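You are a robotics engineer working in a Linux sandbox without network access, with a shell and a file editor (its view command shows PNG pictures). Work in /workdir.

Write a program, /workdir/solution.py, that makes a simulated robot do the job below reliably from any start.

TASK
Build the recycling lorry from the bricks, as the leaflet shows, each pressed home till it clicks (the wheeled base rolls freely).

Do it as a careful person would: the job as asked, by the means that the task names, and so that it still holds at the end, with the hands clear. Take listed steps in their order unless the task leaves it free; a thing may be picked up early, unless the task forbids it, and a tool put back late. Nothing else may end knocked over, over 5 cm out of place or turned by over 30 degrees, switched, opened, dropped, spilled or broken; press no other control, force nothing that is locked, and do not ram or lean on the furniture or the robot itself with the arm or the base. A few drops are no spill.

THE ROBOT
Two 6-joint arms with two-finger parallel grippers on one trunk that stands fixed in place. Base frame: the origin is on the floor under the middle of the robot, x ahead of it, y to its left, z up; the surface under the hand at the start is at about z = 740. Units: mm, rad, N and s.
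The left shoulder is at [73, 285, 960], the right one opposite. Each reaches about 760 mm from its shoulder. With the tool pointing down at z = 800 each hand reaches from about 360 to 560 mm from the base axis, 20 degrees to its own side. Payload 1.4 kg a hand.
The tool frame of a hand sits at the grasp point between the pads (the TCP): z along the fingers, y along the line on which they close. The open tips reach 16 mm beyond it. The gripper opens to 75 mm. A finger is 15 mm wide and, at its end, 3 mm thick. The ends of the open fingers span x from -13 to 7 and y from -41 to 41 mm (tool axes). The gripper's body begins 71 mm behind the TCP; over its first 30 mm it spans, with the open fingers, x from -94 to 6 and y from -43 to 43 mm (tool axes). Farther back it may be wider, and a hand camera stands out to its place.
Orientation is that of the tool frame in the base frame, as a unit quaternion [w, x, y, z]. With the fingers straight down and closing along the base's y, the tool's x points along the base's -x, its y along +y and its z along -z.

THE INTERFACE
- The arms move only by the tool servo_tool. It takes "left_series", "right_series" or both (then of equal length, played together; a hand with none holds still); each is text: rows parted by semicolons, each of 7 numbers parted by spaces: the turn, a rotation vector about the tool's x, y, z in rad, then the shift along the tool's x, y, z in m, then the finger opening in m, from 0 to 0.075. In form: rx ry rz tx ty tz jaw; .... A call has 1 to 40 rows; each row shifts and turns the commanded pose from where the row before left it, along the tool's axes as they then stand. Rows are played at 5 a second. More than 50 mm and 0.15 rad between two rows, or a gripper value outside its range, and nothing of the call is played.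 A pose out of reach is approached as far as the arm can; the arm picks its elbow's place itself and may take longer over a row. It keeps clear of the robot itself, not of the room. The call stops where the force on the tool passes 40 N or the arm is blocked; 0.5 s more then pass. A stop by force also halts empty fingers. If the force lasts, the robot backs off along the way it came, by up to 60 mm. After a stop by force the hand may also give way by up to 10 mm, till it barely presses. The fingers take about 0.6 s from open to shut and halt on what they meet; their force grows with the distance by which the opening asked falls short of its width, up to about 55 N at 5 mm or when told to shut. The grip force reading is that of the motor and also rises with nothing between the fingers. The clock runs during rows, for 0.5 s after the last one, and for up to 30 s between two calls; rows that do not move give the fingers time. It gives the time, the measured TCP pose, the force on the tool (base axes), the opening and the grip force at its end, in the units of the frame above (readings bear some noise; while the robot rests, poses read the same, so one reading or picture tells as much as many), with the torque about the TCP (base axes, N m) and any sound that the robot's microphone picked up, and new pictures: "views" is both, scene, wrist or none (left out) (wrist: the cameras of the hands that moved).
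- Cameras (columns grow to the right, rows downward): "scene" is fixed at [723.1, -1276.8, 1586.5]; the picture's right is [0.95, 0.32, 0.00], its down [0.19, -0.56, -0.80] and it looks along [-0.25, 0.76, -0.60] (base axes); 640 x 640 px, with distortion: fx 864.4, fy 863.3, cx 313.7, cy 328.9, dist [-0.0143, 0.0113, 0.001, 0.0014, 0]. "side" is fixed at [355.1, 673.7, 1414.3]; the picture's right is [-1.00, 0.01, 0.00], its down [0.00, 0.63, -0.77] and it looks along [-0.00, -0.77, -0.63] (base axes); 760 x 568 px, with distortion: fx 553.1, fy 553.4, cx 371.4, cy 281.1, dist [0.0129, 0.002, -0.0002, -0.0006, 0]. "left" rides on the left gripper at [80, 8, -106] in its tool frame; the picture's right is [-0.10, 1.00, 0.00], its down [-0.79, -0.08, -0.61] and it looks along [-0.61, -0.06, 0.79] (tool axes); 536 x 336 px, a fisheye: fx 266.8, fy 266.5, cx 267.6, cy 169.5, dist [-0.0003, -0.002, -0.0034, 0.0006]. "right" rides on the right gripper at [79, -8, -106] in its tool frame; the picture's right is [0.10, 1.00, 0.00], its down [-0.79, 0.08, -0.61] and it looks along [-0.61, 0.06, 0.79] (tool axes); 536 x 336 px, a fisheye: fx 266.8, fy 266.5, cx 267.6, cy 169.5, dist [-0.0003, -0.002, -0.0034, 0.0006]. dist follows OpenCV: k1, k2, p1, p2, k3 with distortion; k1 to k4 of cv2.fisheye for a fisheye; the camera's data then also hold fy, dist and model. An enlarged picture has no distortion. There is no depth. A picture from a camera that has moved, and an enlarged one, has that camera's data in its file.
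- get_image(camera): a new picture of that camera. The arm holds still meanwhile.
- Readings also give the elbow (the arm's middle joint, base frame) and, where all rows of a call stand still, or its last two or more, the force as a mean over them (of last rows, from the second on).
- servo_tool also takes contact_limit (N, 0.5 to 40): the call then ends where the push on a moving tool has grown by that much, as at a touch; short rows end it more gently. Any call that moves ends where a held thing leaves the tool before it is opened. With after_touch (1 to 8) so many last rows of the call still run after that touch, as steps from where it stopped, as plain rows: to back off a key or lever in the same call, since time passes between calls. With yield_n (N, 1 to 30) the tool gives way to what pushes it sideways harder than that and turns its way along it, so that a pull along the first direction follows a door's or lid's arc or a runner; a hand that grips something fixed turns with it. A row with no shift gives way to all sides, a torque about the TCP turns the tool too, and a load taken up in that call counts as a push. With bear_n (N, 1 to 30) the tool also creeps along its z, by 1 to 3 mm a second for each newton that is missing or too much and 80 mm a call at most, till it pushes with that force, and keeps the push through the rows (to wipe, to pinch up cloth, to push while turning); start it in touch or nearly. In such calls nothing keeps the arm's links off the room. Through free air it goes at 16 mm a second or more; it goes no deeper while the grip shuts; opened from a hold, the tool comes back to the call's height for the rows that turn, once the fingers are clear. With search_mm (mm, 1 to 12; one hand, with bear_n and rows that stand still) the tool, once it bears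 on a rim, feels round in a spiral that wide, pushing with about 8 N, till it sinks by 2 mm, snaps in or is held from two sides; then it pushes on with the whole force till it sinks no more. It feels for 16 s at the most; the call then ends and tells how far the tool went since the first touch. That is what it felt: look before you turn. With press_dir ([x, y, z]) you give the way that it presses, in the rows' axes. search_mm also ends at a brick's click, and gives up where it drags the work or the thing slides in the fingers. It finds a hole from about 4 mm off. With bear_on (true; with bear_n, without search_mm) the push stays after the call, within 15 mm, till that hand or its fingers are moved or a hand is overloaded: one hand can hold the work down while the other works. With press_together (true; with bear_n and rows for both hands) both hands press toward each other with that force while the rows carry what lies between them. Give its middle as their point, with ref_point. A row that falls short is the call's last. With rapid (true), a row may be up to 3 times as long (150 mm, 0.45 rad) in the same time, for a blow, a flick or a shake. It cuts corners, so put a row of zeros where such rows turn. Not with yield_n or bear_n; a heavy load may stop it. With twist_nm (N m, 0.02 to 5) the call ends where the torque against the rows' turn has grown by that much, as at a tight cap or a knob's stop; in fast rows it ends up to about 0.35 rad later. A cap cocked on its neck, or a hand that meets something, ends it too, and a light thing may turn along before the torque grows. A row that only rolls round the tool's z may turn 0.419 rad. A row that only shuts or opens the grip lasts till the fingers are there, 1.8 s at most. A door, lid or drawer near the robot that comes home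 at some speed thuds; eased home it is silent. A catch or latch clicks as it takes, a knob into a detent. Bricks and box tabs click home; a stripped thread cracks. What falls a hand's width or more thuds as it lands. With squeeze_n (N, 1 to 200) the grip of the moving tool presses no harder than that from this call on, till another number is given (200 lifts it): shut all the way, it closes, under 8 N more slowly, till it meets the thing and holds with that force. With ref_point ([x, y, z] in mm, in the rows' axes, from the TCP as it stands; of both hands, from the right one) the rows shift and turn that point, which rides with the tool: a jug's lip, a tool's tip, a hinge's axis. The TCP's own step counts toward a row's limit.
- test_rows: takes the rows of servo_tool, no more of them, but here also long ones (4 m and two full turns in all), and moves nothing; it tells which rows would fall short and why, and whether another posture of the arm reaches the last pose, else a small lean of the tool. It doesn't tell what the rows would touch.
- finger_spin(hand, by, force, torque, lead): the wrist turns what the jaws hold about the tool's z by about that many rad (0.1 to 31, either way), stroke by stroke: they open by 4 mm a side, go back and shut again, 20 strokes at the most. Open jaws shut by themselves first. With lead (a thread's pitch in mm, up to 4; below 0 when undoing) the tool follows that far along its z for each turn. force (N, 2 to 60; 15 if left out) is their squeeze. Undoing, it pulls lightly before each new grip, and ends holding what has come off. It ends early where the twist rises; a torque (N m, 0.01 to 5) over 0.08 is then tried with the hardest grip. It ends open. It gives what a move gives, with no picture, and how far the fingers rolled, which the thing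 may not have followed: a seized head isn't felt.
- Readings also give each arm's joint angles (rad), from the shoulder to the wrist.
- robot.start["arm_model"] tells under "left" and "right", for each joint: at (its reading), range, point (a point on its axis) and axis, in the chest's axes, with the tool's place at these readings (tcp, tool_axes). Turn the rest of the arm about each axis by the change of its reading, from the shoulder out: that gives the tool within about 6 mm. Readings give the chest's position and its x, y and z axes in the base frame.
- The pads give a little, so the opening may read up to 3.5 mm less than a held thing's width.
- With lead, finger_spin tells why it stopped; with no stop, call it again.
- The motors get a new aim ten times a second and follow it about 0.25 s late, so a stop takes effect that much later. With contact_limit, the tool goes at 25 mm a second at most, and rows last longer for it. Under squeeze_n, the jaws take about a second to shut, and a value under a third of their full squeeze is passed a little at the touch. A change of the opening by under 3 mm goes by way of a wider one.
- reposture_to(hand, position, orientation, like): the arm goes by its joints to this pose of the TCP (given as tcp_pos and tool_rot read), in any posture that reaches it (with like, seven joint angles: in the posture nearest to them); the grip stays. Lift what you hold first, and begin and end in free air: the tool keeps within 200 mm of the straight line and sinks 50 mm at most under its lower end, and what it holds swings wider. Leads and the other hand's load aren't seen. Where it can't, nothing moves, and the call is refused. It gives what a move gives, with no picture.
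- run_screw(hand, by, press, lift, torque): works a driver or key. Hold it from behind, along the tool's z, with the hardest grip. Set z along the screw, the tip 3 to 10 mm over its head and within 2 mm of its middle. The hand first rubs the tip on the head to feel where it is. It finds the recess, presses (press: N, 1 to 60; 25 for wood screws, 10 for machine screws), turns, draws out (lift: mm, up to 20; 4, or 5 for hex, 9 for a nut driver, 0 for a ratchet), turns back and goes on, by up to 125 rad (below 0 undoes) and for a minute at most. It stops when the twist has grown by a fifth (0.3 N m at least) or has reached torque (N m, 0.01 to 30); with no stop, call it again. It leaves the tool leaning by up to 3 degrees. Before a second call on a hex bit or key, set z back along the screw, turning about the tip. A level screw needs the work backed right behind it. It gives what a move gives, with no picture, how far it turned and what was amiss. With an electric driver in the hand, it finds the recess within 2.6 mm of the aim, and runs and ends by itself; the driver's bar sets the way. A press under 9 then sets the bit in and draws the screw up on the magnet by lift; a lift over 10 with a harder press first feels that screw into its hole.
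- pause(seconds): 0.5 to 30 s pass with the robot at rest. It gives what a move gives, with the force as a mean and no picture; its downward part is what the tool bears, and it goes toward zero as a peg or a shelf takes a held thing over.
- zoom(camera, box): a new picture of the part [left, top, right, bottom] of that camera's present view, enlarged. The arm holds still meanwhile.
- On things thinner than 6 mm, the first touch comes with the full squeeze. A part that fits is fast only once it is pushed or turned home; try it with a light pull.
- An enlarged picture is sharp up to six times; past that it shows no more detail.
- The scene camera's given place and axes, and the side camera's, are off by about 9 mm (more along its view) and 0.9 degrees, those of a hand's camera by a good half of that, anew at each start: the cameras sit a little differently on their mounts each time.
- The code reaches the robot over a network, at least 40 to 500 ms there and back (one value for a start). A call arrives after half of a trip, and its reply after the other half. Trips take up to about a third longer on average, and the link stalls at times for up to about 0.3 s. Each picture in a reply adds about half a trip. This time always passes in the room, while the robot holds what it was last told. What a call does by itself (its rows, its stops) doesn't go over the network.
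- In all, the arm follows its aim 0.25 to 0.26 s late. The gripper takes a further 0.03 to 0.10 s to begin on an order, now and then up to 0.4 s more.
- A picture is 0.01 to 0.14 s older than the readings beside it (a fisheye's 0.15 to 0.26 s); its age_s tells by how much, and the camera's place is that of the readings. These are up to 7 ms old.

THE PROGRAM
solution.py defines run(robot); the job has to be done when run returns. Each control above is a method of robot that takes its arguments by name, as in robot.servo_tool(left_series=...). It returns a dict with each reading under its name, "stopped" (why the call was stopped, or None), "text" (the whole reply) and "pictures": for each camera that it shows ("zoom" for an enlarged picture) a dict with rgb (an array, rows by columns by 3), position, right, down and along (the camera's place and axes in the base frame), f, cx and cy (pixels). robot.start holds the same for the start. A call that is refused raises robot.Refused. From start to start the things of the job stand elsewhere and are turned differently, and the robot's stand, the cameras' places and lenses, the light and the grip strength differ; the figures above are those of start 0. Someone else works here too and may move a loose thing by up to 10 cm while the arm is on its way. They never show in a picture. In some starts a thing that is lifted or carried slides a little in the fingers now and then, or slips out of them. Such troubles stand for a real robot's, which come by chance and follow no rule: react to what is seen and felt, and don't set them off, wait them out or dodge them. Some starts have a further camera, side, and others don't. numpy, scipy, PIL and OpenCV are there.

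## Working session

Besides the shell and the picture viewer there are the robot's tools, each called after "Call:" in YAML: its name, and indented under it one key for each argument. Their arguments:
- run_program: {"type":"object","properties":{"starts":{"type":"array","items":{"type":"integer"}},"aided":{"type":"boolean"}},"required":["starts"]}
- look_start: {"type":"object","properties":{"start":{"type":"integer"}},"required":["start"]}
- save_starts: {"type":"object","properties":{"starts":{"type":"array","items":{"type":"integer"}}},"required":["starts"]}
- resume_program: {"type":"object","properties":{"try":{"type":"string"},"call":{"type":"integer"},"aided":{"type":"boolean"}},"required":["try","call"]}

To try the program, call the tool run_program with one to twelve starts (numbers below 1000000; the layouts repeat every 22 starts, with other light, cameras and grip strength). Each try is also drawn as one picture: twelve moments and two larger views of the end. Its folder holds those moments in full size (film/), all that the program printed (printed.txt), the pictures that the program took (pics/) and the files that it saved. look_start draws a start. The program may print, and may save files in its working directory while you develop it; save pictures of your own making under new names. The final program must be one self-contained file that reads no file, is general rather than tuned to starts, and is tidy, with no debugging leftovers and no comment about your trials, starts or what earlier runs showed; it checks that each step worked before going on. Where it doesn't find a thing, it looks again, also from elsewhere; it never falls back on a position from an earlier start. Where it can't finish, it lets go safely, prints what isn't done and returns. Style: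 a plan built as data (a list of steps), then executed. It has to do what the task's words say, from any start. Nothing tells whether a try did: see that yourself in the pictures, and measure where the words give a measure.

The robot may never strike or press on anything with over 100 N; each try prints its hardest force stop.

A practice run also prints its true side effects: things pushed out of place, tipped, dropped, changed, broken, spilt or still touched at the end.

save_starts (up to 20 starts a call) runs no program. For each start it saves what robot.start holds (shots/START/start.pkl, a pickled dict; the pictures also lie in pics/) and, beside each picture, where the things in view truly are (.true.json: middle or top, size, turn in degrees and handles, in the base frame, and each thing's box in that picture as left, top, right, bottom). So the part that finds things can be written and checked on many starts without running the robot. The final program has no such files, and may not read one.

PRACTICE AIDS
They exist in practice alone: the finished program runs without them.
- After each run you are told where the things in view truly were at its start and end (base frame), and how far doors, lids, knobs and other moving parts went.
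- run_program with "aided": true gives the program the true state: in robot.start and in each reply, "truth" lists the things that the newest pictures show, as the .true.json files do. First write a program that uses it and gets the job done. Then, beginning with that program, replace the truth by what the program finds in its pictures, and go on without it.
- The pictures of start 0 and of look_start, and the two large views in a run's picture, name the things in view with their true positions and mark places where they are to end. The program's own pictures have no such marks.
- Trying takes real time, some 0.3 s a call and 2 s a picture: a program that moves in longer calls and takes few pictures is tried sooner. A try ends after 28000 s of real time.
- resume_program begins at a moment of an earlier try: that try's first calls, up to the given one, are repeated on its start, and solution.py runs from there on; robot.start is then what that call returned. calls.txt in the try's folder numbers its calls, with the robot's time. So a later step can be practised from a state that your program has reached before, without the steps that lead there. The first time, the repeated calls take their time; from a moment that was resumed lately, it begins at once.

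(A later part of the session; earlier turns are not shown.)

```bash
cd /workdir; cat src/d_chain.py src/e_arm.py src/f_spot.py
```

```text
# ------------------------------------------------------------------ an arm's joints

JOINTS = [0, 1, 3, 4, 5, 6]  # the entries of the readings that belong to real joints


class Chain:
    """The kinematics of one arm: a swivel, three joints in one upright plane, and a wrist."""

    def __init__(self, model, chest):
        self.rest = np.array(model['at'])[JOINTS]
        self.limits = np.array(model['range'])[JOINTS]
        points = np.array(model['point'])[JOINTS] + chest
        swivel, pitch, _, _, side, roll = unit(np.array(model['axis'])[JOINTS])
        side = unit(side - pitch * (side @ pitch))
        roll = unit(roll - side * (roll @ side))
        points[4:] = points[5] + roll * ((points[4] - points[5]) @ roll)
        self.foot, self.outward = points[0], np.cross(pitch, Z)
        self.points = points - np.outer((points - self.foot) @ pitch, pitch)
        self.axes = np.array([swivel, pitch, pitch, pitch, side, roll])
        axes = Rotation.from_matrix(np.array(model['tool_axes']).T).as_matrix()
        self.tool = pose(np.array(model['tcp']) + chest, axes)

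    def links(self, angles):
        """The tool's pose, and a point and the direction of each joint's axis."""
        frame, points, axes = np.eye(4), [], []
        for change, point, axis in zip(angles - self.rest, self.points, self.axes):
            points.append(apply(frame, point))
            axes.append(frame[:3, :3] @ axis)
            spin = turn(axis * change)
            frame = frame @ pose(point - spin @ point, spin)
        return frame @ self.tool, np.array(points), np.array(axes)

    def tools(self, angles):
        """The tool's pose for each of many sets of joint angles."""
        frames = np.eye(4)
        for changes, point, axis in zip((angles - self.rest).T, self.points, self.axes):
            steps = np.tile(np.eye(4), (len(changes), 1, 1))
            steps[:, :3, :3] = Rotation.from_rotvec(np.outer(changes, axis)).as_matrix()
            steps[:, :3, 3] = point - steps[:, :3, :3] @ point
            frames = frames @ steps
        return frames @ self.tool

    def jacobian(self, angles, place):
        """How a place that rides with the tool shifts and turns with each joint."""
        _, points, axes = self.links(angles)
        return np.r_[np.cross(axes, place - points).T, axes.T]

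    def solve(self, tools):
        """The joint angles nearest to one pose or many, and the room (rad) left to a limit."""
        moves = np.reshape(tools, (-1, 4, 4)) @ inverse(self.tool)
        wrist = moves[:, :3, :3] @ self.points[5] + moves[:, :3, 3] - self.foot
        swivel = np.angle((wrist[:, 0] + 1j * wrist[:, 1]) / complex(*self.outward[:2]))
        spin = Rotation.from_rotvec(np.outer(-swivel, Z)) * Rotation.from_matrix(moves[:, :3, :3])
        pitch, side, roll = spin.as_davenport(self.axes[3:], 'intrinsic').T
        joints = (self.points - self.foot) @ (self.outward + 1j * Z)
        upper, fore, drop = np.diff(joints[1:5])
        span = length(wrist[:, :2]) + 1j * wrist[:, 2] - drop * np.exp(-1j * pitch) - joints[1]
        cosine = (abs(span) ** 2 - abs(upper) ** 2 - abs(fore) ** 2) / (2 * abs(upper * fore))
        bend = np.arccos(np.clip(cosine, -1, 1))
        elbow = np.maximum(bend, 0.2) + np.angle(fore / upper)
        shoulder = np.angle((upper + fore * np.exp(-1j * elbow)) / span)
        angles = self.rest + np.c_[swivel * self.axes[0, 2], shoulder, elbow,
                                   pitch - shoulder - elbow, side, roll]
        angles = wrap(angles - self.limits.mean(axis=1)) + self.limits.mean(axis=1)
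        room = np.minimum(angles - self.limits[:, 0], self.limits[:, 1] - angles).min(axis=1)
        room = np.minimum(room, 0.5 * (bend - 0.2))
        return (angles, room) if np.ndim(tools) == 3 else (angles[0], room[0])


# ------------------------------------------------------------------ an arm, its hand and its camera

STIFFNESS = np.array([80, 80, 80, 10, 10, 10]) * 1e3  # N mm per rad of each joint
DEAD_BAND = np.array([11, 18, -18, 14, 10, 12]) / 1e3  # rad in which friction holds each joint
TIP = np.array([3.0, 0.0, 16.0])  # the point between the fingertips, in the tool's frame
WIDE = 75.0
DOWN = np.diag([-1.0, 1.0, -1.0])
PLINTH = (0, 0, 0, 150, 449, 851)  # the box on which the trunk stands
HAND_BALLS = np.array([(-18, 30, -53, 49), (-18, -30, -53, 49), (-93, 51, -53, 20),
                       (-93, -51, -53, 20), (77, 0, -135, 37)])  # x, y, z and radius


class Trouble(Exception):
    """A step did not work out."""


class Link:
    """Calls the robot, and keeps count of the parts that it has heard click home."""

    def __init__(self, robot):
        self.robot, self.start = robot, robot.start
        self.clicks = 0  # less the pops of parts that came loose again

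    def call(self, tool, **arguments):
        try:
            reply = getattr(self.robot, tool)(**arguments)
        except self.robot.Refused as refusal:
            raise Trouble(f'{tool} was refused: {refusal}') from refusal
        if notes(reply['text']) and (tool == 'servo_tool' or 'heard' in reply['text']): note('    robot:', notes(reply['text']))  #DBG
        heard = ' '.join(re.findall('heard: .*', reply['text']))
        self.clicks += heard.count('click') - heard.count('pop')
        return reply


def hand_pose(tip, yaw=0.0, lean=0.0, roll=0.0):
    """The tool with its fingertips at a place, heading along yaw and leaning out that way."""
    axes = turn(Z * yaw) @ turn(X * roll) @ turn(-Y * lean) @ DOWN
    return pose(np.asarray(tip) - axes @ TIP, axes)


def hand_points(opening):
    """Points on the fingers, the gripper's body and the camera, in the tool's frame."""
    points = []
    for z, thickness in ((16, 3), (7, 4.5), (-2, 6), (-12, 8), (-25, 11), (-38, 14)):
        for x in np.linspace(z - 17, 6.5, 2 + (16 - z) // 16):
            points += [(x, side * (opening / 2 + out), z) for side in (-1, 1) for out in (0, thickness)]
    points += itertools.product((-94, -60, -27, 6), (-43, -15, 15, 43), (-52,))
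    points += itertools.product((-94, 6), (-60, 60), (-100,))
    points += itertools.product((73, 87, 101), (-22, 0, 22), (-107, -135))
    return np.array(points, float)


def finger_screens(opening):
    """The fingers and the gripper's body as solids in the tool's frame, to mask them in pictures."""
    solids = [[(1, 0, 0, -6.5), (0, 0, 1, -16), (-1, 0, 1, -17), (0, 0, -1, -75),
               (0, -side, 0, opening / 2), (0, side, 0.22, -opening / 2 - 6.5)] for side in (-1, 1)]
    solids.append([(1, 0, 0, -8), (0, 0, 1, 66), (0, 1, 0, -65), (0, -1, 0, -65),
                   (-1, 0, 0, -95), (0, 0, -1, -100)])
    solids = [planes / length(planes[:, :3])[:, None] for planes in np.array(solids, float)]
    return Body(np.zeros((0, 4, 3)), solids, np.zeros((0, 3)))


def camera_pose(picture):
    axes = np.c_[picture['right'], picture['down'], picture['along']]
    return pose(picture['position'], Rotation.from_matrix(axes).as_matrix())


class Arm:
    """Moves one arm in true poses; `errors` tells how they differ from its readings."""

    def __init__(self, link, side):
        self.link, self.side, start = link, side, link.start
        self.chain = Chain(start['arm_model'][side], np.array(start['chest position']))
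        self.sign = np.sign(self.chain.foot[1])
        self.errors = np.zeros(21)  # the mount's shift and turn, joint offsets, play, camera's turn
        self.sight = np.zeros(3)  # how far the camera sits from its given place
        self.jaw, self.trims = WIDE, 0
        self.command = self._reading(start)
        self._take(start)
        self.lens = start['pictures'][side]
        self.mount = inverse(self.command) @ camera_pose(self.lens)
        self._map_sight()

    def _reading(self, reply):
        w, x, y, z = reply[self.side + '_tool_rot']
        return pose(reply[self.side + '_tcp_pos'], Rotation.from_quat([x, y, z, w]).as_matrix())

    def _take(self, reply):
        self.reading = self._reading(reply)
        self.angles, self.aim = self.chain.solve(np.array([self.reading, self.command]))[0]
        self.strain = np.tanh((self.aim - self.angles) / 0.003)
        self.opening = reply[self.side + '_opening']
        self.force = np.array(reply[self.side + '_contact_force'])  #DBG

    # ---- true poses and joint readings

    @property
    def base(self):
        foot = pose(self.chain.foot)
        return nudged(foot, self.errors[:6]) @ inverse(foot)

    @property
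    def eye(self):
        """The camera's pose in the tool's frame."""
        return pose(TIP, turn(self.errors[18:])) @ pose(self.sight - TIP) @ self.mount

    @property
    def tool(self):
        return self.tool_at(self.angles, self.strain)

    @property
    def camera(self):
        return self.tool @ self.eye

    @property
    def aimed(self):
        return self.tool_at(self.aim)

    def tool_at(self, angles, strain=0.0):
        return self.base @ self.chain.links(angles + self.errors[6:12] + self.errors[12:18] * strain)[0]

    def solve(self, tools):
        angles, room = self.chain.solve(inverse(self.base) @ tools)
        return angles - self.errors[6:12], room

    def clearance(self, angles):
        """For each set of joint angles how far the hand stays from the robot's plinth."""
        middles = carried(self.chain.tools(angles), HAND_BALLS[:, :3])
        return (box_gap(middles, PLINTH) - HAND_BALLS[:, 3]).min(axis=1)

    # ---- moving

    def _rows(self, aims, command):
        """The rows that lead through the joint aims, and the commanded pose after each."""
        rows, commands = [], []
        for angles in aims:
            goal = self.chain.links(np.clip(angles, *(self.chain.limits + [0.01, -0.01]).T))[0]
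            step = difference(command, goal)
            for left in range(int(max(length(step[:3]) / 48, length(step[3:]) / 0.145)) + 1, 0, -1):
                step = difference(command, goal) / left
                step = np.r_[step[:3].round(1), step[3:].round(4)]
                command = nudged(command, step)
                rows.append(' '.join(f'{v:.4f}' for v in (*step[3:], *step[:3] / 1e3, self.jaw / 1e3)))
                commands.append(command)
        return rows, commands

    def play(self, aims, jaw=None):
        """Plays joint aims, one a row."""
        self.jaw = self.jaw if jaw is None else float(np.clip(jaw, 0, WIDE))
        rows, commands = self._rows(aims, self.command)
        for first in range(0, len(rows), 40):
            reply = self.link.call('servo_tool', **{self.side + '_series': ';'.join(rows[first:first + 40])})
            self.command = commands[:first + 40][-1]
            self._take(reply)
            halted = reply['stopped'] or ('out of reach' in reply['text'] and 'out of reach')
            if halted or length(self.reading[:3, 3] - self.command[:3, 3]) > 28:
                note('    reset', sd(difference(self.command, self.reading)))  #DBG
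                self.command, self.trims = self.reading, 0
                self._take(reply)
                raise Trouble(f'the {self.side} arm stopped: {halted or "it is far off its aim"}')

    def allows(self, aims):
        """Whether the robot can take these joint aims without meeting itself."""
        command, rows = self.command, []
        for angles in aims:
            goal = self.chain.links(angles)[0]
            step, command = difference(command, goal), goal
            rows.append(' '.join(f'{v:.5f}' for v in (*step[3:], *step[:3] / 1e3, self.jaw / 1e3)))
        return 'fall short' not in self.link.call('test_rows', **{self.side + '_series': ';'.join(rows)})['text']

    def swing(self, start, end):
        """Poses along the way between two poses on which all joints turn evenly."""
        first, last = self.solve(np.array([start, end]))[0]
        count = int(max(np.abs(last - first) / [0.09, 0.11, 0.11, 0.13, 0.13, 0.13])) + 1
        return [self.tool_at(first + (last - first) * k / count) for k in range(count + 1)]

    def swaying(self, tools, swings):
        """Joint aims along a path that swing about it, by so many dead bands in each row.

        The swings keep the joints slipping, so that their friction leaves no offset."""
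        path = self.solve(np.array(tools))[0]
        aims = path + np.outer(swings * (-1) ** np.arange(len(path)), DEAD_BAND)
        cramped = self.clearance(aims) < np.minimum(self.clearance(path), 7)
        return list(np.where(cramped[:, None], path, aims))

    def easing(self, tool, drop=0.0):
        """Joint aims that sink onto a pose and then swing about it less and less."""
        heights = drop * np.linspace(1, 0, 1 + int(np.ceil(drop / 8)))[1:] ** 1.5
        swings = np.r_[np.full(len(heights), 1.3), np.linspace(1.4, 0, 14)]
        return self.swaying([shifted(tool, Z * z) for z in (*heights, *[0] * 14)], swings)

    def trim(self):
        """After easing in free air: takes up what lies between the command and the readings."""
        offset = difference(self.command, self.reading)
        self.trims = self.trims + 1 if length(offset[:3]) < 5 else 0
        note('    trim', sd(offset))  #DBG
        self.command = nudged(self.command, offset * np.clip(1 / (self.trims + 0.5), 0.1, 1))
        self.aim = self.chain.solve(self.command)[0]

    def pushing(self, angles, force, place):
        """The aim at which the arm, held at these angles, puts this force on that place."""
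        jacobian = self.chain.jacobian(angles + self.errors[6:12], apply(inverse(self.base), place))
        return angles + jacobian[:3].T @ force / STIFFNESS

    # ---- looking

    def pixel(self, points):
        """Where points in the camera's frame lie in its whole fisheye picture."""
        off_axis = np.arctan2(length(points[..., :2]), points[..., 2])[..., None]
        off_axis = off_axis * np.polyval([*self.lens['dist'][::-1], 1], off_axis ** 2)
        focal = [self.lens['f'], self.lens['fy']]
        return off_axis * unit(points[..., :2]) * focal + [self.lens['cx'], self.lens['cy']]

    def _map_sight(self):
        """Notes for every fourth pixel how far (rad) it is from the open hand or the picture's rim."""
        rows, columns = np.indices(np.array(self.lens['rgb'].shape[:2]) // 4) * 4 + 2
        spokes = (np.dstack([columns, rows]).reshape(-1, 2) - [self.lens['cx'], self.lens['cy']]) / self.lens['f']
        rays = np.c_[unit(spokes) * np.sin(length(spokes))[:, None], np.cos(length(spokes))]
        free = ~finger_screens(WIDE).hides(apply(self.eye, 400 * rays), self.eye[:3, 3], 2.0)
        free = (free & (rays[:, 2] > 0.5)).reshape(rows.shape).astype(np.uint8)
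        self._sight_map = cv2.distanceTransform(np.pad(free, 1), cv2.DIST_L2, 5) * 4 / self.lens['f']

    def sees(self, points):
        """For points in the camera's frame: the radius (mm) about each that the open hand leaves in view."""
        cells = np.clip(self.pixel(points) // 4 + 1, 0, np.array(self._sight_map.shape[::-1]) - 1).astype(int)
        return self._sight_map[cells[..., 1], cells[..., 0]] * length(points)

    def look(self, place, radius):
        """An enlarged picture of a ball about a true place."""
        point = apply(inverse(self.camera), place)
        size = np.array(self.lens['rgb'].shape[1::-1])
        half = round(min(self.lens['f'] * np.arctan2(radius, length(point)), size[1] / 2))
        middle = np.clip(self.pixel(point), half, size - half).round()
        box = [int(v) for v in (*(middle - half), *(middle + half))]
        picture = self.link.call('zoom', camera=self.side, box=box)['pictures']['zoom']
        view = View(picture)
        view.arm, view.strain = self, self.strain
        view.angles = self.chain.solve(camera_pose(picture) @ inverse(self.mount))[0]
        view.screens.append((finger_screens(self.opening).moved(inverse(self.eye)), 1.5))
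        return view

    def camera_of(self, view):
        return self.tool_at(view.angles, view.strain) @ self.eye

    def look_at_tips(self):
        return self.look(apply(self.tool, TIP), 55)

    def fit_tips(self, views):
        """Sets the camera's place from the open fingertips, which are dark in every view."""
        greys = [cv2.GaussianBlur(view.rgb.max(axis=2).astype(np.float32), (0, 0), 1) for view in views]
        grey = np.max([grey / np.percentile(grey, 70) for grey in greys], axis=0)
        _, labels, stats, _ = cv2.connectedComponentsWithStats((grey < 0.55).astype(np.uint8))
        dark = np.argwhere((labels > 0) & (stats[labels, cv2.CC_STAT_AREA] > 3000))[:, ::-1]
        view, tool, rays = views[0], inverse(self.eye), []
        for side in (-1, 1):
            tip = np.array([6.0, side * (self.opening / 2 + 1.2), 16.0])
            expected = view.project(apply(tool, tip))
            onward = unit(expected - view.project(apply(tool, tip - [6, 0, 8])))
            pixels = dark[length(dark - expected) < 110]
            if not len(pixels):
                return False
            ahead = pixels @ onward
            end = pixels[ahead > ahead.max() - 5].mean(axis=0)
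            rays.append(view.rays(end + onward * (ahead.max() - end @ onward)))
        span = tool[:3, 1] * (self.opening + 2.4)
        ends = np.linalg.lstsq(np.c_[-rays[0], rays[1]], span, rcond=None)[0][:, None] * rays
        sight = self.sight + [6, 0, 16] - apply(self.eye, ends.mean(axis=0))
        if length(ends[1] - ends[0] - span) > 2.0 or length(sight) > 20:
            return False
        self.sight = sight
        self._map_sight()
        return True


# ------------------------------------------------------------------ spotting things in a whole picture

TABLE, BOARD = 740.0, 749.0  # the heights of the two surfaces
AREA = np.array([[120, -820], [760, 520]])  # the part of the room in which things are sought


class Overview:
    """A hand camera's whole picture, to be redrawn from above."""

    def __init__(self, arm):
        self.arm, self.angles, self.strain = arm, arm.angles, arm.strain
        self.rgb = arm.link.call('get_image', camera=arm.side)['pictures'][arm.side]['rgb']

    def from_above(self, low, high, level, scale=4):
        """The picture on a level between two corners (rows run along y), and where it is valid.

        It has so many pixels to 4 mm."""
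        cells, camera = (np.subtract(high, low) // 4).astype(int), self.arm.camera_of(self)
        xs, ys = np.meshgrid(*(low[k] + 1.5 + 4 * np.arange(cells[k]) for k in (0, 1)))
        points = np.dstack([xs, ys, np.full(xs.shape, level)])
        seen = apply(inverse(camera), points)
        valid = (self.arm.sees(seen) > 0) & (unit(camera[:3, 3] - points)[..., 2] > 0.5)
        pixels = cv2.resize(self.arm.pixel(seen).astype(np.float32), tuple(cells * scale))
        valid = cv2.resize(valid.astype(np.float32), tuple(cells * scale)) > 0.5
        return cv2.remap(self.rgb, pixels, None, cv2.INTER_CUBIC), valid

    def hints(self, middle, radius, ground):
        """Places that look like a part or like the base on that ground: strength, kind, place and yaw."""
        level = ground + 13
        eye = self.arm.camera_of(self)[:3, 3]
        low, high = np.clip([middle[:2] - radius, middle[:2] + radius], *AREA).round()
        if (high - low).min() < 80:
            return []
        rgb, valid = self.from_above(low, high, level)
        field = edge_field(rgb, 1.0, valid)
        field = field[..., :2] / (field[..., 2:] + 40) * valid[..., None]
        offsets = np.mgrid[-7:8, -7:8][::-1]
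        spokes = offsets[0] + 1j * offsets[1]
        ring = np.exp(-0.5 * (abs(spokes) - 4.0) ** 2 / 1.2) * np.exp(2j * np.angle(spokes))
        ring /= abs(ring).sum()
        studs = cv2.filter2D(field[..., 0], -1, ring.real) + cv2.filter2D(field[..., 1], -1, ring.imag)
        studs = cv2.dilate(studs, np.ones((3, 3)))
        maps = np.dstack([cv2.GaussianBlur(field, (0, 0), 0.8), studs, length(field)])[::2, ::2]
        deck = (eye[2] - level) / (eye[2] - BOARD - BASE_DECK - STUD_HEIGHT)
        found = []
        for kind, scores, yaws in match_outlines(np.ascontiguousarray(maps), deck):
            peaks = (scores == cv2.dilate(scores, np.ones((17, 17)))) & (scores > 0.2)
            for row, column in np.argwhere(peaks):
                place = np.r_[low + [2 * column, 2 * row], level]
                if kind == 'base':
                    place = eye + (place - eye) / deck
                found.append((scores[row, column], kind, place, yaws[row, column]))
        return sorted(found, key=lambda hint: -hint[0])


def match_outlines(maps, deck):
    """For small parts and for the base: the best match at each cell (2 mm) and its yaw."""
    height, width = maps.shape[:2]
    best = {kind: np.zeros((2, height, width), np.float32) for kind in ('part', 'base')}

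    def at(image, dx, dy):
        return np.roll(image, (-round(dy / 2), -round(dx / 2)), axis=(0, 1))

    for yaw in np.arange(30) * np.pi / 30:
        cosine, sine = np.cos(yaw), np.sin(yaw)
        spin = np.array([[cosine, sine], [-sine, cosine]])
        size = np.ceil(abs(spin) @ [width, height]).astype(int)
        warp = np.c_[spin, size / 2 - spin @ [width / 2, height / 2]]
        turned = cv2.warpAffine(maps, warp, tuple(size))
        across = turned[..., 0] * np.float32(np.cos(2 * yaw)) + turned[..., 1] * np.float32(np.sin(2 * yaw))
        long = np.sqrt(np.maximum(cv2.blur(across, (1, 21)), 0))
        studs = turned[..., 2]
        row = studs + at(studs, 0, PITCH) + at(studs, 0, -PITCH)
        scores = []
        for half, pattern in ((16, (at(row, 8, 0) + at(row, -8, 0)) / 6), (8.6, row / 4)):
            short = np.sqrt(np.maximum(cv2.blur(-across, (int(half) - 1, 1)), 0))
            sides = (at(long, half, 0) + at(long, -half, 0)) * (at(short, 0, 24) + at(short, 0, -24))
            scores.append(sides / 4 + pattern)
            if half == 16:
                plain = np.clip(1 - cv2.blur(turned[..., 3], (9, 17)) / 0.12, 0, 1)
                scores[-1] += 0.7 * plain * sides / 4
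        row = studs + at(studs, 0, PITCH * deck) + at(studs, 0, -PITCH * deck)
        lattice = sum(at(row, (k - 5.5) * PITCH * deck, 0) for k in range(12)) / 36
        for kind, score in (('part', np.maximum(*scores)), ('base', lattice)):
            score = cv2.warpAffine(score, warp, (width, height), flags=cv2.INTER_LINEAR | cv2.WARP_INVERSE_MAP)
            better = score > best[kind][0]
            best[kind][0][better], best[kind][1][better] = score[better], yaw
    return [(kind, *found) for kind, found in best.items()]
```

```bash
cd /workdir; cat src/g_identify.py src/h_world.py
```

```text
# ------------------------------------------------------------------ telling what a thing is

HALF_TURN = flat(0, 0, 0, np.pi)
UPRIGHT, ON_SIDE = [np.zeros(3)], [Y * np.pi / 2, -Y * np.pi / 2]
STANCES = {'brick': UPRIGHT, 'plate': UPRIGHT, 'tile': UPRIGHT, 'base': UPRIGHT,
           'slope': [np.zeros(3), Z * np.pi], 'bar': UPRIGHT + ON_SIDE}
ANY_WAY = STANCES['slope'] + ON_SIDE + [X * np.pi / 2, -X * np.pi / 2, Y * np.pi]
COLOURS = {'green': (18, 110, 48), 'red': (178, 24, 14), 'yellow': (205, 142, 12),
           'blue': (12, 62, 135), 'light blue': (105, 152, 188), 'white': (215, 208, 195),
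           'black': (10, 9, 9), 'purple': (90, 42, 125), 'brown': (95, 54, 22),
           'orange': (228, 110, 24), 'grey': (158, 154, 154), 'dark grey': (75, 73, 73)}
NAMES = list(COLOURS)
PALETTES = {'brick': NAMES[:9], 'plate': ['white'], 'tile': ['grey'], 'slope': ['orange'],
            'bar': ['orange'], 'base': ['dark grey']}
SPARE_COLOURS = ('purple', 'brown')


def evidence(view, body, frame):
    """How much more of a body's outline the picture bears out than chance would."""
    return float((view.support(body, frame)[1] - 0.33).sum())


def shapes_for(view, place):
    """The shapes that the colour at a hint allows."""
    pixel = view.project(apply(inverse(view.arm.camera_of(view)), place))
    patch = cv2.getRectSubPix(view.rgb, (61, 61), tuple(np.clip(pixel, 0, view.size).tolist()))
    red, green, blue = patch.reshape(-1, 3).T + 4.0
    shapes = ['brick']
    if np.mean((blue < 0.6 * red) & (green > 0.25 * red) & (green < 0.75 * red) & (red > 60)) > 0.2:
        shapes += ['slope', 'bar']
    if np.mean((patch.min(axis=2) > 0.65 * patch.max(axis=2)).ravel() & (green > 45)) > 0.4:
        shapes += ['tile', 'plate']
    return shapes


def identify(view, place, yaw, stances, ground):
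    """The evidence, score, shape and pose (camera frame) of the best explanation for a hint."""
    camera = view.arm.camera_of(view)
    eye, fits = camera[:3, 3], []
    for shape, stance in ((shape, stance) for shape in stances for stance in stances[shape]):
        body, size, guesses = SHAPES[shape], np.array(SIZES[shape]), []
        height = abs(turn(stance)[2]) @ size
        top = eye + (place - eye) * (ground - 2 + height - eye[2]) / (place[2] - eye[2])
        for heading in [yaw] if shape == 'base' else [yaw, yaw + np.pi / 2]:
            for spin, tilt in ((0, 0 * X), (1, 0 * X), (-1, 0 * X), (0, X), (0, -X), (0, Y), (0, -Y)):
                wobble = np.arctan2(8 if tilt.any() else 4, size.max() / 2 + 4)
                axes = turn(Z * (heading + spin * wobble)) @ turn(tilt * wobble) @ turn(stance)
                guess = inverse(camera) @ pose(top - Z * height / 2, axes) @ pose(-Z * size[2] / 2)
                guesses += view.slide(body, guess, 15, 2)
        guesses.sort(key=lambda guess: -guess[0])
        for _, frame in guesses[:4 if len(stances[shape]) == 1 else 2]:
            frame, score = view.fit(body, frame, 2.5)
            if 0.45 < score < 0.75:
                frame, score = view.fit(body, frame, 1.5)
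            fits.append((evidence(view, body, frame), score, shape, frame))
            if score > 0.78:
                break
    return max(fits, key=lambda fit: fit[0], default=(0.0, 0.0, None, None))


def unlikeness(seen, shaded=False):
    """How badly each colour, lit more or less brightly and with some gloss, explains a seen one."""
    light, spread, gloss, grain = (0.55, 0.3, 14, 0.07) if shaded else (1.0, 0.18, 25, 0.045)
    noise, costs = 5 + grain * seen.max(), []
    for reference in light * np.array(list(COLOURS.values())):
        slopes = np.r_[np.c_[reference, np.ones(3)] / noise, np.diag([1 / spread, 1 / gloss])]
        misses = np.r_[(seen - reference) / noise, 0, 0 if shaded else 0.3]
        misses -= slopes @ np.linalg.lstsq(slopes, misses, rcond=None)[0]
        costs.append(misses @ misses)
    return np.array(costs)


def face_points(shape, axis, sign):
    """Points spread over the inner part of one of a part's faces."""
    shares = np.insert(list(itertools.product(np.linspace(-0.33, 0.33, 7), repeat=2)),
                       axis, 0.5 * np.sign(sign), axis=1)
    return (shares + Z / 2) * SIZES[shape]


def colour_costs(view, shape, frame):
    """The unlikeness of each colour on a part's upward face and, if one shows well, on a side."""
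    up, eye = (view.arm.camera_of(view) @ frame)[2, :3], unit(inverse(frame)[:3, 3])
    top = abs(up).argmax()
    side = (abs(eye) * (np.arange(3) != top)).argmax()
    faces = [(top, up[top])] + [(side, eye[side])] * int(abs(eye[side]) > 0.3)
    seen = [(view.colour(apply(frame, face_points(shape, *face))), face[0] == side) for face in faces]
    return np.reshape([unlikeness(*face) for face in seen if face[0] is not None], (-1, len(NAMES)))


def livery(view, base, frame):
    """How well the colours on top of the lorry bear out its pose, on the scale of evidence()."""
    merit = 0.0
    for part in base.tops():
        points = apply(part.seat, face_points(part.shape, 2, 1))
        points = points[~base.body.hides(points, inverse(frame)[:3, 3])]
        seen = view.colour(apply(frame, points), 20)
        if seen is not None:
            merit += 25 * (2.5 - np.log1p(unlikeness(seen)[NAMES.index(part.colour)]))
    return merit


def best_slot(view, base, frame, margin=0.0):
    """Studs repeat, so a fit of the base may be some studs out: tries the places beside it."""
    shifts = (0 * X, X, -X, Y, -Y) + (2 * X, -2 * X) * bool(base.load)
    for _ in range(4):
        fits = [view.fit(base.body, frame @ pose(shift * PITCH), 1.0)[0] for shift in shifts]
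        weights = np.array([evidence(view, base.body, fit) + livery(view, base, fit) for fit in fits])
        if margin: note('    slots', (weights - weights[0]).round(), round(weights[0]))  #DBG
        weights[0] += margin
        frame = fits[weights.argmax()]
        if weights.argmax() == 0:
            break
    return frame, view.score(base.body, frame)


# ------------------------------------------------------------------ the things and where they lie

ERROR_SPREAD = np.r_[8, 5, 5, 0.01, 0.025, 0.012, [0.02] * 6, [0.002] * 6, [0.005] * 3]


class Thing:
    """A part or the base, with the sightings of it since it last moved."""

    def __init__(self, shape, frame):
        self.shape, self.frame, self.body = shape, frame, SHAPES[shape]
        self.sightings, self.weight = [], 0.0
        self.misfits = np.where(np.isin(NAMES, PALETTES[shape]), 0.0, np.inf)  # of each colour
        self.seat = None  # its pose on the base, once it has been let go there
        self.load = []  # for the base: the parts on it
        self.tried = []  # the poses of the tool, in its own frame, at which a grip has failed
        self.lost = False

    def __str__(self):
        return f'the {self.colour} {self.shape}'

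    @property
    def middle(self):
        return middle_of(self.shape, self.frame)

    @property
    def corners(self):
        return apply(self.frame, CORNERS * SIZES[self.shape])

    @property
    def upright(self):
        return self.frame[2, 2] > 0.8

    @property
    def colour(self):
        return NAMES[self.misfits.argmin()]

    @property
    def doubtful(self):
        """Whether another colour would explain the pictures nearly as well."""
        return np.diff(np.sort(self.misfits)[:2])[0] < 3

    def tops(self):
        """For the base: the topmost part in each of its places."""
        return list({part.seat[0, 3] // (2 * PITCH): part for part in self.load}.values())

    def resting(self):
        """A frame under its middle whose z is the thing's most upward axis, and its sizes in that."""
        up = self.frame[2, :3]
        z = np.eye(3)[abs(up).argmax()] * np.sign(up[abs(up).argmax()])
        y = Z if z[1] else Y
        axes = np.c_[np.cross(y, z), y, z]
        size = abs(axes.T) @ SIZES[self.shape]
        return pose(self.middle, self.frame[:3, :3] @ axes) @ pose(-Z * size[2] / 2), size

    def boxes(self):
        """Upright boxes that hold it."""
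        frame, size = self.resting()
        yaw, studs = yaw_of(frame), STUD_HEIGHT * (self.shape != 'tile')
        grow = abs(frame[:2, 2] @ frame[:2, :2]) * size[2] / 2 + studs * (not self.upright) * X[:2]
        boxes = [(*self.middle[:2], yaw, *(size[:2] / 2 + grow), self.corners[:, 2].max() + studs * self.upright)]
        if self.shape == 'base':
            for end in (-1, 1):
                x, y, top = apply(frame, [end * 80, 0, BASE_DECK])
                boxes.append((x, y, yaw, 18, TRACK / 2, top))
        for part in self.load:
            boxes += Thing(part.shape, self.frame @ part.seat).boxes()
        return boxes

    def like(self, frame):
        """Of the two ways round that look the same, the one nearer to this thing's pose."""
        flipped = self.shape != 'slope' and frame[:3, 1] @ self.frame[:3, 1] < 0
        return frame @ HALF_TURN if flipped else frame

    def sighted(self, view, seen):
        camera = view.arm.camera_of(view)
        seen = inverse(camera) @ self.like(camera @ seen)
        ray = seen[:3, :3].T @ unit(seen[:3, 3])
        vague = length(seen[:3, 3]) / 300 * (1.6 if self.shape in ('tile', 'bar') else 1.0)
        weight = np.eye(6) / (0.007 + 0.007 * vague) ** 2
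        weight[:3, :3] = np.linalg.inv(np.eye(3) * 1.4 ** 2 + np.outer(ray, ray) * (1.5 * vague ** 2) ** 2)
        self.sightings.append((view.arm, view.angles, view.strain, seen, weight))


def error_slopes(arm, angles, strain, frame):
    """How a pose that the camera sees shifts and turns, along its own axes, with each error."""
    tool, points, axes = arm.chain.links(angles + arm.errors[6:12] + arm.errors[12:18] * strain)
    base = arm.base
    tool, points, axes = base @ tool, apply(base, points), axes @ base[:3, :3].T
    points = np.r_[[arm.chain.foot] * 3, points, points, [apply(tool, TIP)] * 3]
    axes = np.r_[np.eye(3), axes, axes * strain[:, None], tool[:3, :3].T]
    twists = np.r_[np.eye(3, 6), np.c_[np.cross(axes, frame[:3, 3] - points), axes]]
    return np.r_[frame[:3, :3].T @ twists[:, :3].T, frame[:3, :3].T @ twists[:, 3:].T]


def calibrate(arms, things, doubts):
    """Sets the arms' errors and the things' poses so that all sightings agree.

    Most things lie flat on the board; doubts say, round by round, how far off they may seem."""
    columns = {arm: slice(21 * k, 21 * k + 21) for k, arm in enumerate(arms)}
    for doubt in doubts:
        normal = np.diag(np.tile(1 / ERROR_SPREAD ** 2, len(arms)))
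        push = -normal @ np.concatenate([arm.errors for arm in arms])
        blocks = []
        for thing in things:
            own, cross, pull = np.eye(6) * 1e-6, np.zeros((len(push), 6)), np.zeros(6)
            for arm, angles, strain, seen, weight in thing.sightings:
                frame = arm.tool_at(angles, strain) @ arm.eye @ seen
                miss, slopes = difference(thing.frame, frame), error_slopes(arm, angles, strain, frame)
                weight = weight / (1 + miss @ weight @ miss / (12 * doubt ** 2))
                normal[columns[arm], columns[arm]] += slopes.T @ weight @ slopes
                push[columns[arm]] -= slopes.T @ weight @ miss
                cross[columns[arm]] -= slopes.T @ weight
                own += weight
                pull += weight @ miss
            up = thing.frame[2, :3]
            if up[2] > 0.9 and thing.sightings:
                miss = np.array([thing.frame[2, 3] - BOARD, -up[1], up[0]])
                spread = np.array([1.3, 0.012, 0.012]) * doubt
                stiffness = 9 / spread ** 2 / (1 + ((miss / spread) ** 2).sum() / 3) ** 2
                own[2:5, 2:5] += np.diag(stiffness)
                pull[2:5] += stiffness * miss * [-1, 1, 1]
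            own = np.linalg.inv(own)
            normal -= cross @ own @ cross.T
            push -= cross @ own @ pull
            blocks.append((own, cross, pull))
        step = np.linalg.solve(normal, push)
        for arm in arms:
            arm.errors = arm.errors + step[columns[arm]]
        for thing, (own, cross, pull) in zip(things, blocks):
            thing.frame = nudged(thing.frame, own @ (pull - cross.T @ step))


class World:
    """What is known of the things, and of the board with its green mat."""

    def __init__(self, arms):
        self.arms = arms
        self.things, self.former, self.overviews = [], [], []
        self.mat = None  # a box
        self.near, self.far = 200.0, 460.0  # the mat's ends along x; cautious till it is seen

    @property
    def base(self):
        return max((t for t in self.things if t.shape == 'base'), key=lambda t: t.weight, default=None)

    def calibrate(self, doubts=(1,)):
        calibrate(self.arms, [thing for thing in self.things + self.former if thing.sightings], doubts)

    def moved(self, thing, frame):
        """Keeps a thing's old sightings for the calibration, and puts it elsewhere."""
        if len(thing.sightings) > 1:
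            self.former.append(Thing(thing.shape, thing.frame))
            self.former[-1].sightings = thing.sightings
        thing.frame, thing.sightings, thing.tried = frame, [], []

    def join(self, part):
        """Makes a part one with the lorry."""
        self.base.load.append(part)
        self.base.body = self.base.body.topped(part.body.moved(part.seat))
        self.things.remove(part)

    def add(self, view, shape, seen, weight, misfits):
        """Takes in a sighting, as of a known thing if one like it lies there."""
        frame = view.arm.camera_of(view) @ seen
        gate = 20 if view.arm.errors.any() else 45
        alike = [t for t in self.things if t.shape == shape and length(t.frame[:3, 3] - frame[:3, 3]) < gate
                 and length(difference(t.frame, t.like(frame))[3:]) < 0.17]
        thing = min(alike, key=lambda t: length(t.frame[:3, 3] - frame[:3, 3]), default=None)
        if thing is None:
            thing = Thing(shape, frame)
            self.things.append(thing)
        thing.sighted(view, seen)
        thing.misfits += misfits
        thing.weight += weight

    def likely(self):
        """The things that lie on the ground, without those that overlap a better founded one."""
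        kept = []
        for thing in sorted(self.things, key=lambda t: (t is not self.base, -t.weight)):
            place = np.r_[thing.middle[:2], TABLE]
            if (TABLE - 7 < thing.corners[:, 2].min() < BOARD + 6 and place[0] < self.far + 25
                    and all(box_gap(place, other.boxes()[0]) > 3 for other in kept)
                    and (thing.shape != 'base' or thing is self.base)):
                kept.append(thing)
        return kept

    def find_mat(self):
        """Finds the mat as the dull green patch in all overviews."""
        green = seen = 0
        for overview in self.overviews:
            rgb, valid = overview.from_above(*AREA, BOARD, 1)
            red, middle, blue = (rgb + 1.0).transpose(2, 0, 1)
            excess = 1 - (red + blue) / (2 * middle)
            green += valid & (excess > 0.09) & (excess < 0.4) & (abs(red - blue) < 0.35 * middle) & (middle > 45)
            seen += valid
        mask = cv2.morphologyEx((green > 0.45 * seen).astype(np.uint8), cv2.MORPH_OPEN, np.ones((5, 5)))
        count, labels, stats, _ = cv2.connectedComponentsWithStats(mask)
        large = [k for k in range(1, count) if stats[k, cv2.CC_STAT_AREA] > 150]
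        if large:
            cells = np.argwhere(np.isin(labels, large))[:, ::-1] * 4 + AREA[0] + 1.5
            (x, y), size, yaw = cv2.minAreaRect(cells.astype(np.float32))
            size = size if abs(wrap(yaw, 180)) < 45 else size[::-1]
            self.mat = (x, y, wrap(yaw, 90) * DEG, size[0] / 2, size[1] / 2, BOARD)
            self.near, self.far = cells[:, 0].min(), max(cells[:, 0].max(), 460.0)

    # ---- room to move

    def on_mat(self, points):
        """How far inside the mat's edge points lie, seen from above."""
        return -side_gap(points, self.mat)

    def sunk(self, points):
        """How deep points lie in the table or the board, whose edge is known to some mm only."""
        x, y, yaw, half_x, half_y, top = self.mat
        board = (x - 14 * np.cos(yaw), y - 14 * np.sin(yaw), yaw, half_x + 18, half_y + 4, top)
        inward = np.minimum(0.35 * (8 - side_gap(points, board)), 3.8)
        return np.maximum(TABLE - points[..., 2], np.minimum(BOARD - points[..., 2], inward))

    def beyond(self, points):
        """How far points reach toward the leaflet, which leans back behind the board."""
        return points[..., 0] - (self.far + 25 + 0.5 * (points[..., 2] - TABLE))

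    def obstacles(self, without=()):
        """The boxes of the things, and that of the bins which stand left of the robot."""
        bins = (self.near - 350, 740, 0, 300, 300, 910)
        return [bins] + [box for thing in self.things if thing not in without for box in thing.boxes()]

    def gap(self, points, without=()):
        """For each set of points (the last axis but one) its least distance from anything, up to 40 mm."""
        gap = np.minimum(-0.9 * self.beyond(points), 40)
        for box in self.obstacles(without):
            close = (points[..., 2] < box[5] + 40) & (abs(points[..., 1] - box[1]) < max(box[3:5]) * 1.5 + 40)
            gap[close] = np.minimum(gap[close], box_gap(points[close], box))
        return gap.min(axis=-1)

    def lift(self, points, without=(), margin=28.0):
        """For each set of points how far it must rise to pass over everything near it."""
        floor = np.full(points.shape[:-1], BOARD)
        for box in [PLINTH] + self.obstacles(without):
            floor = np.where(side_gap(points, box) < 25, np.maximum(floor, box[5]), floor)
        return np.maximum(floor + margin - points[..., 2], 0).max(axis=-1)
```

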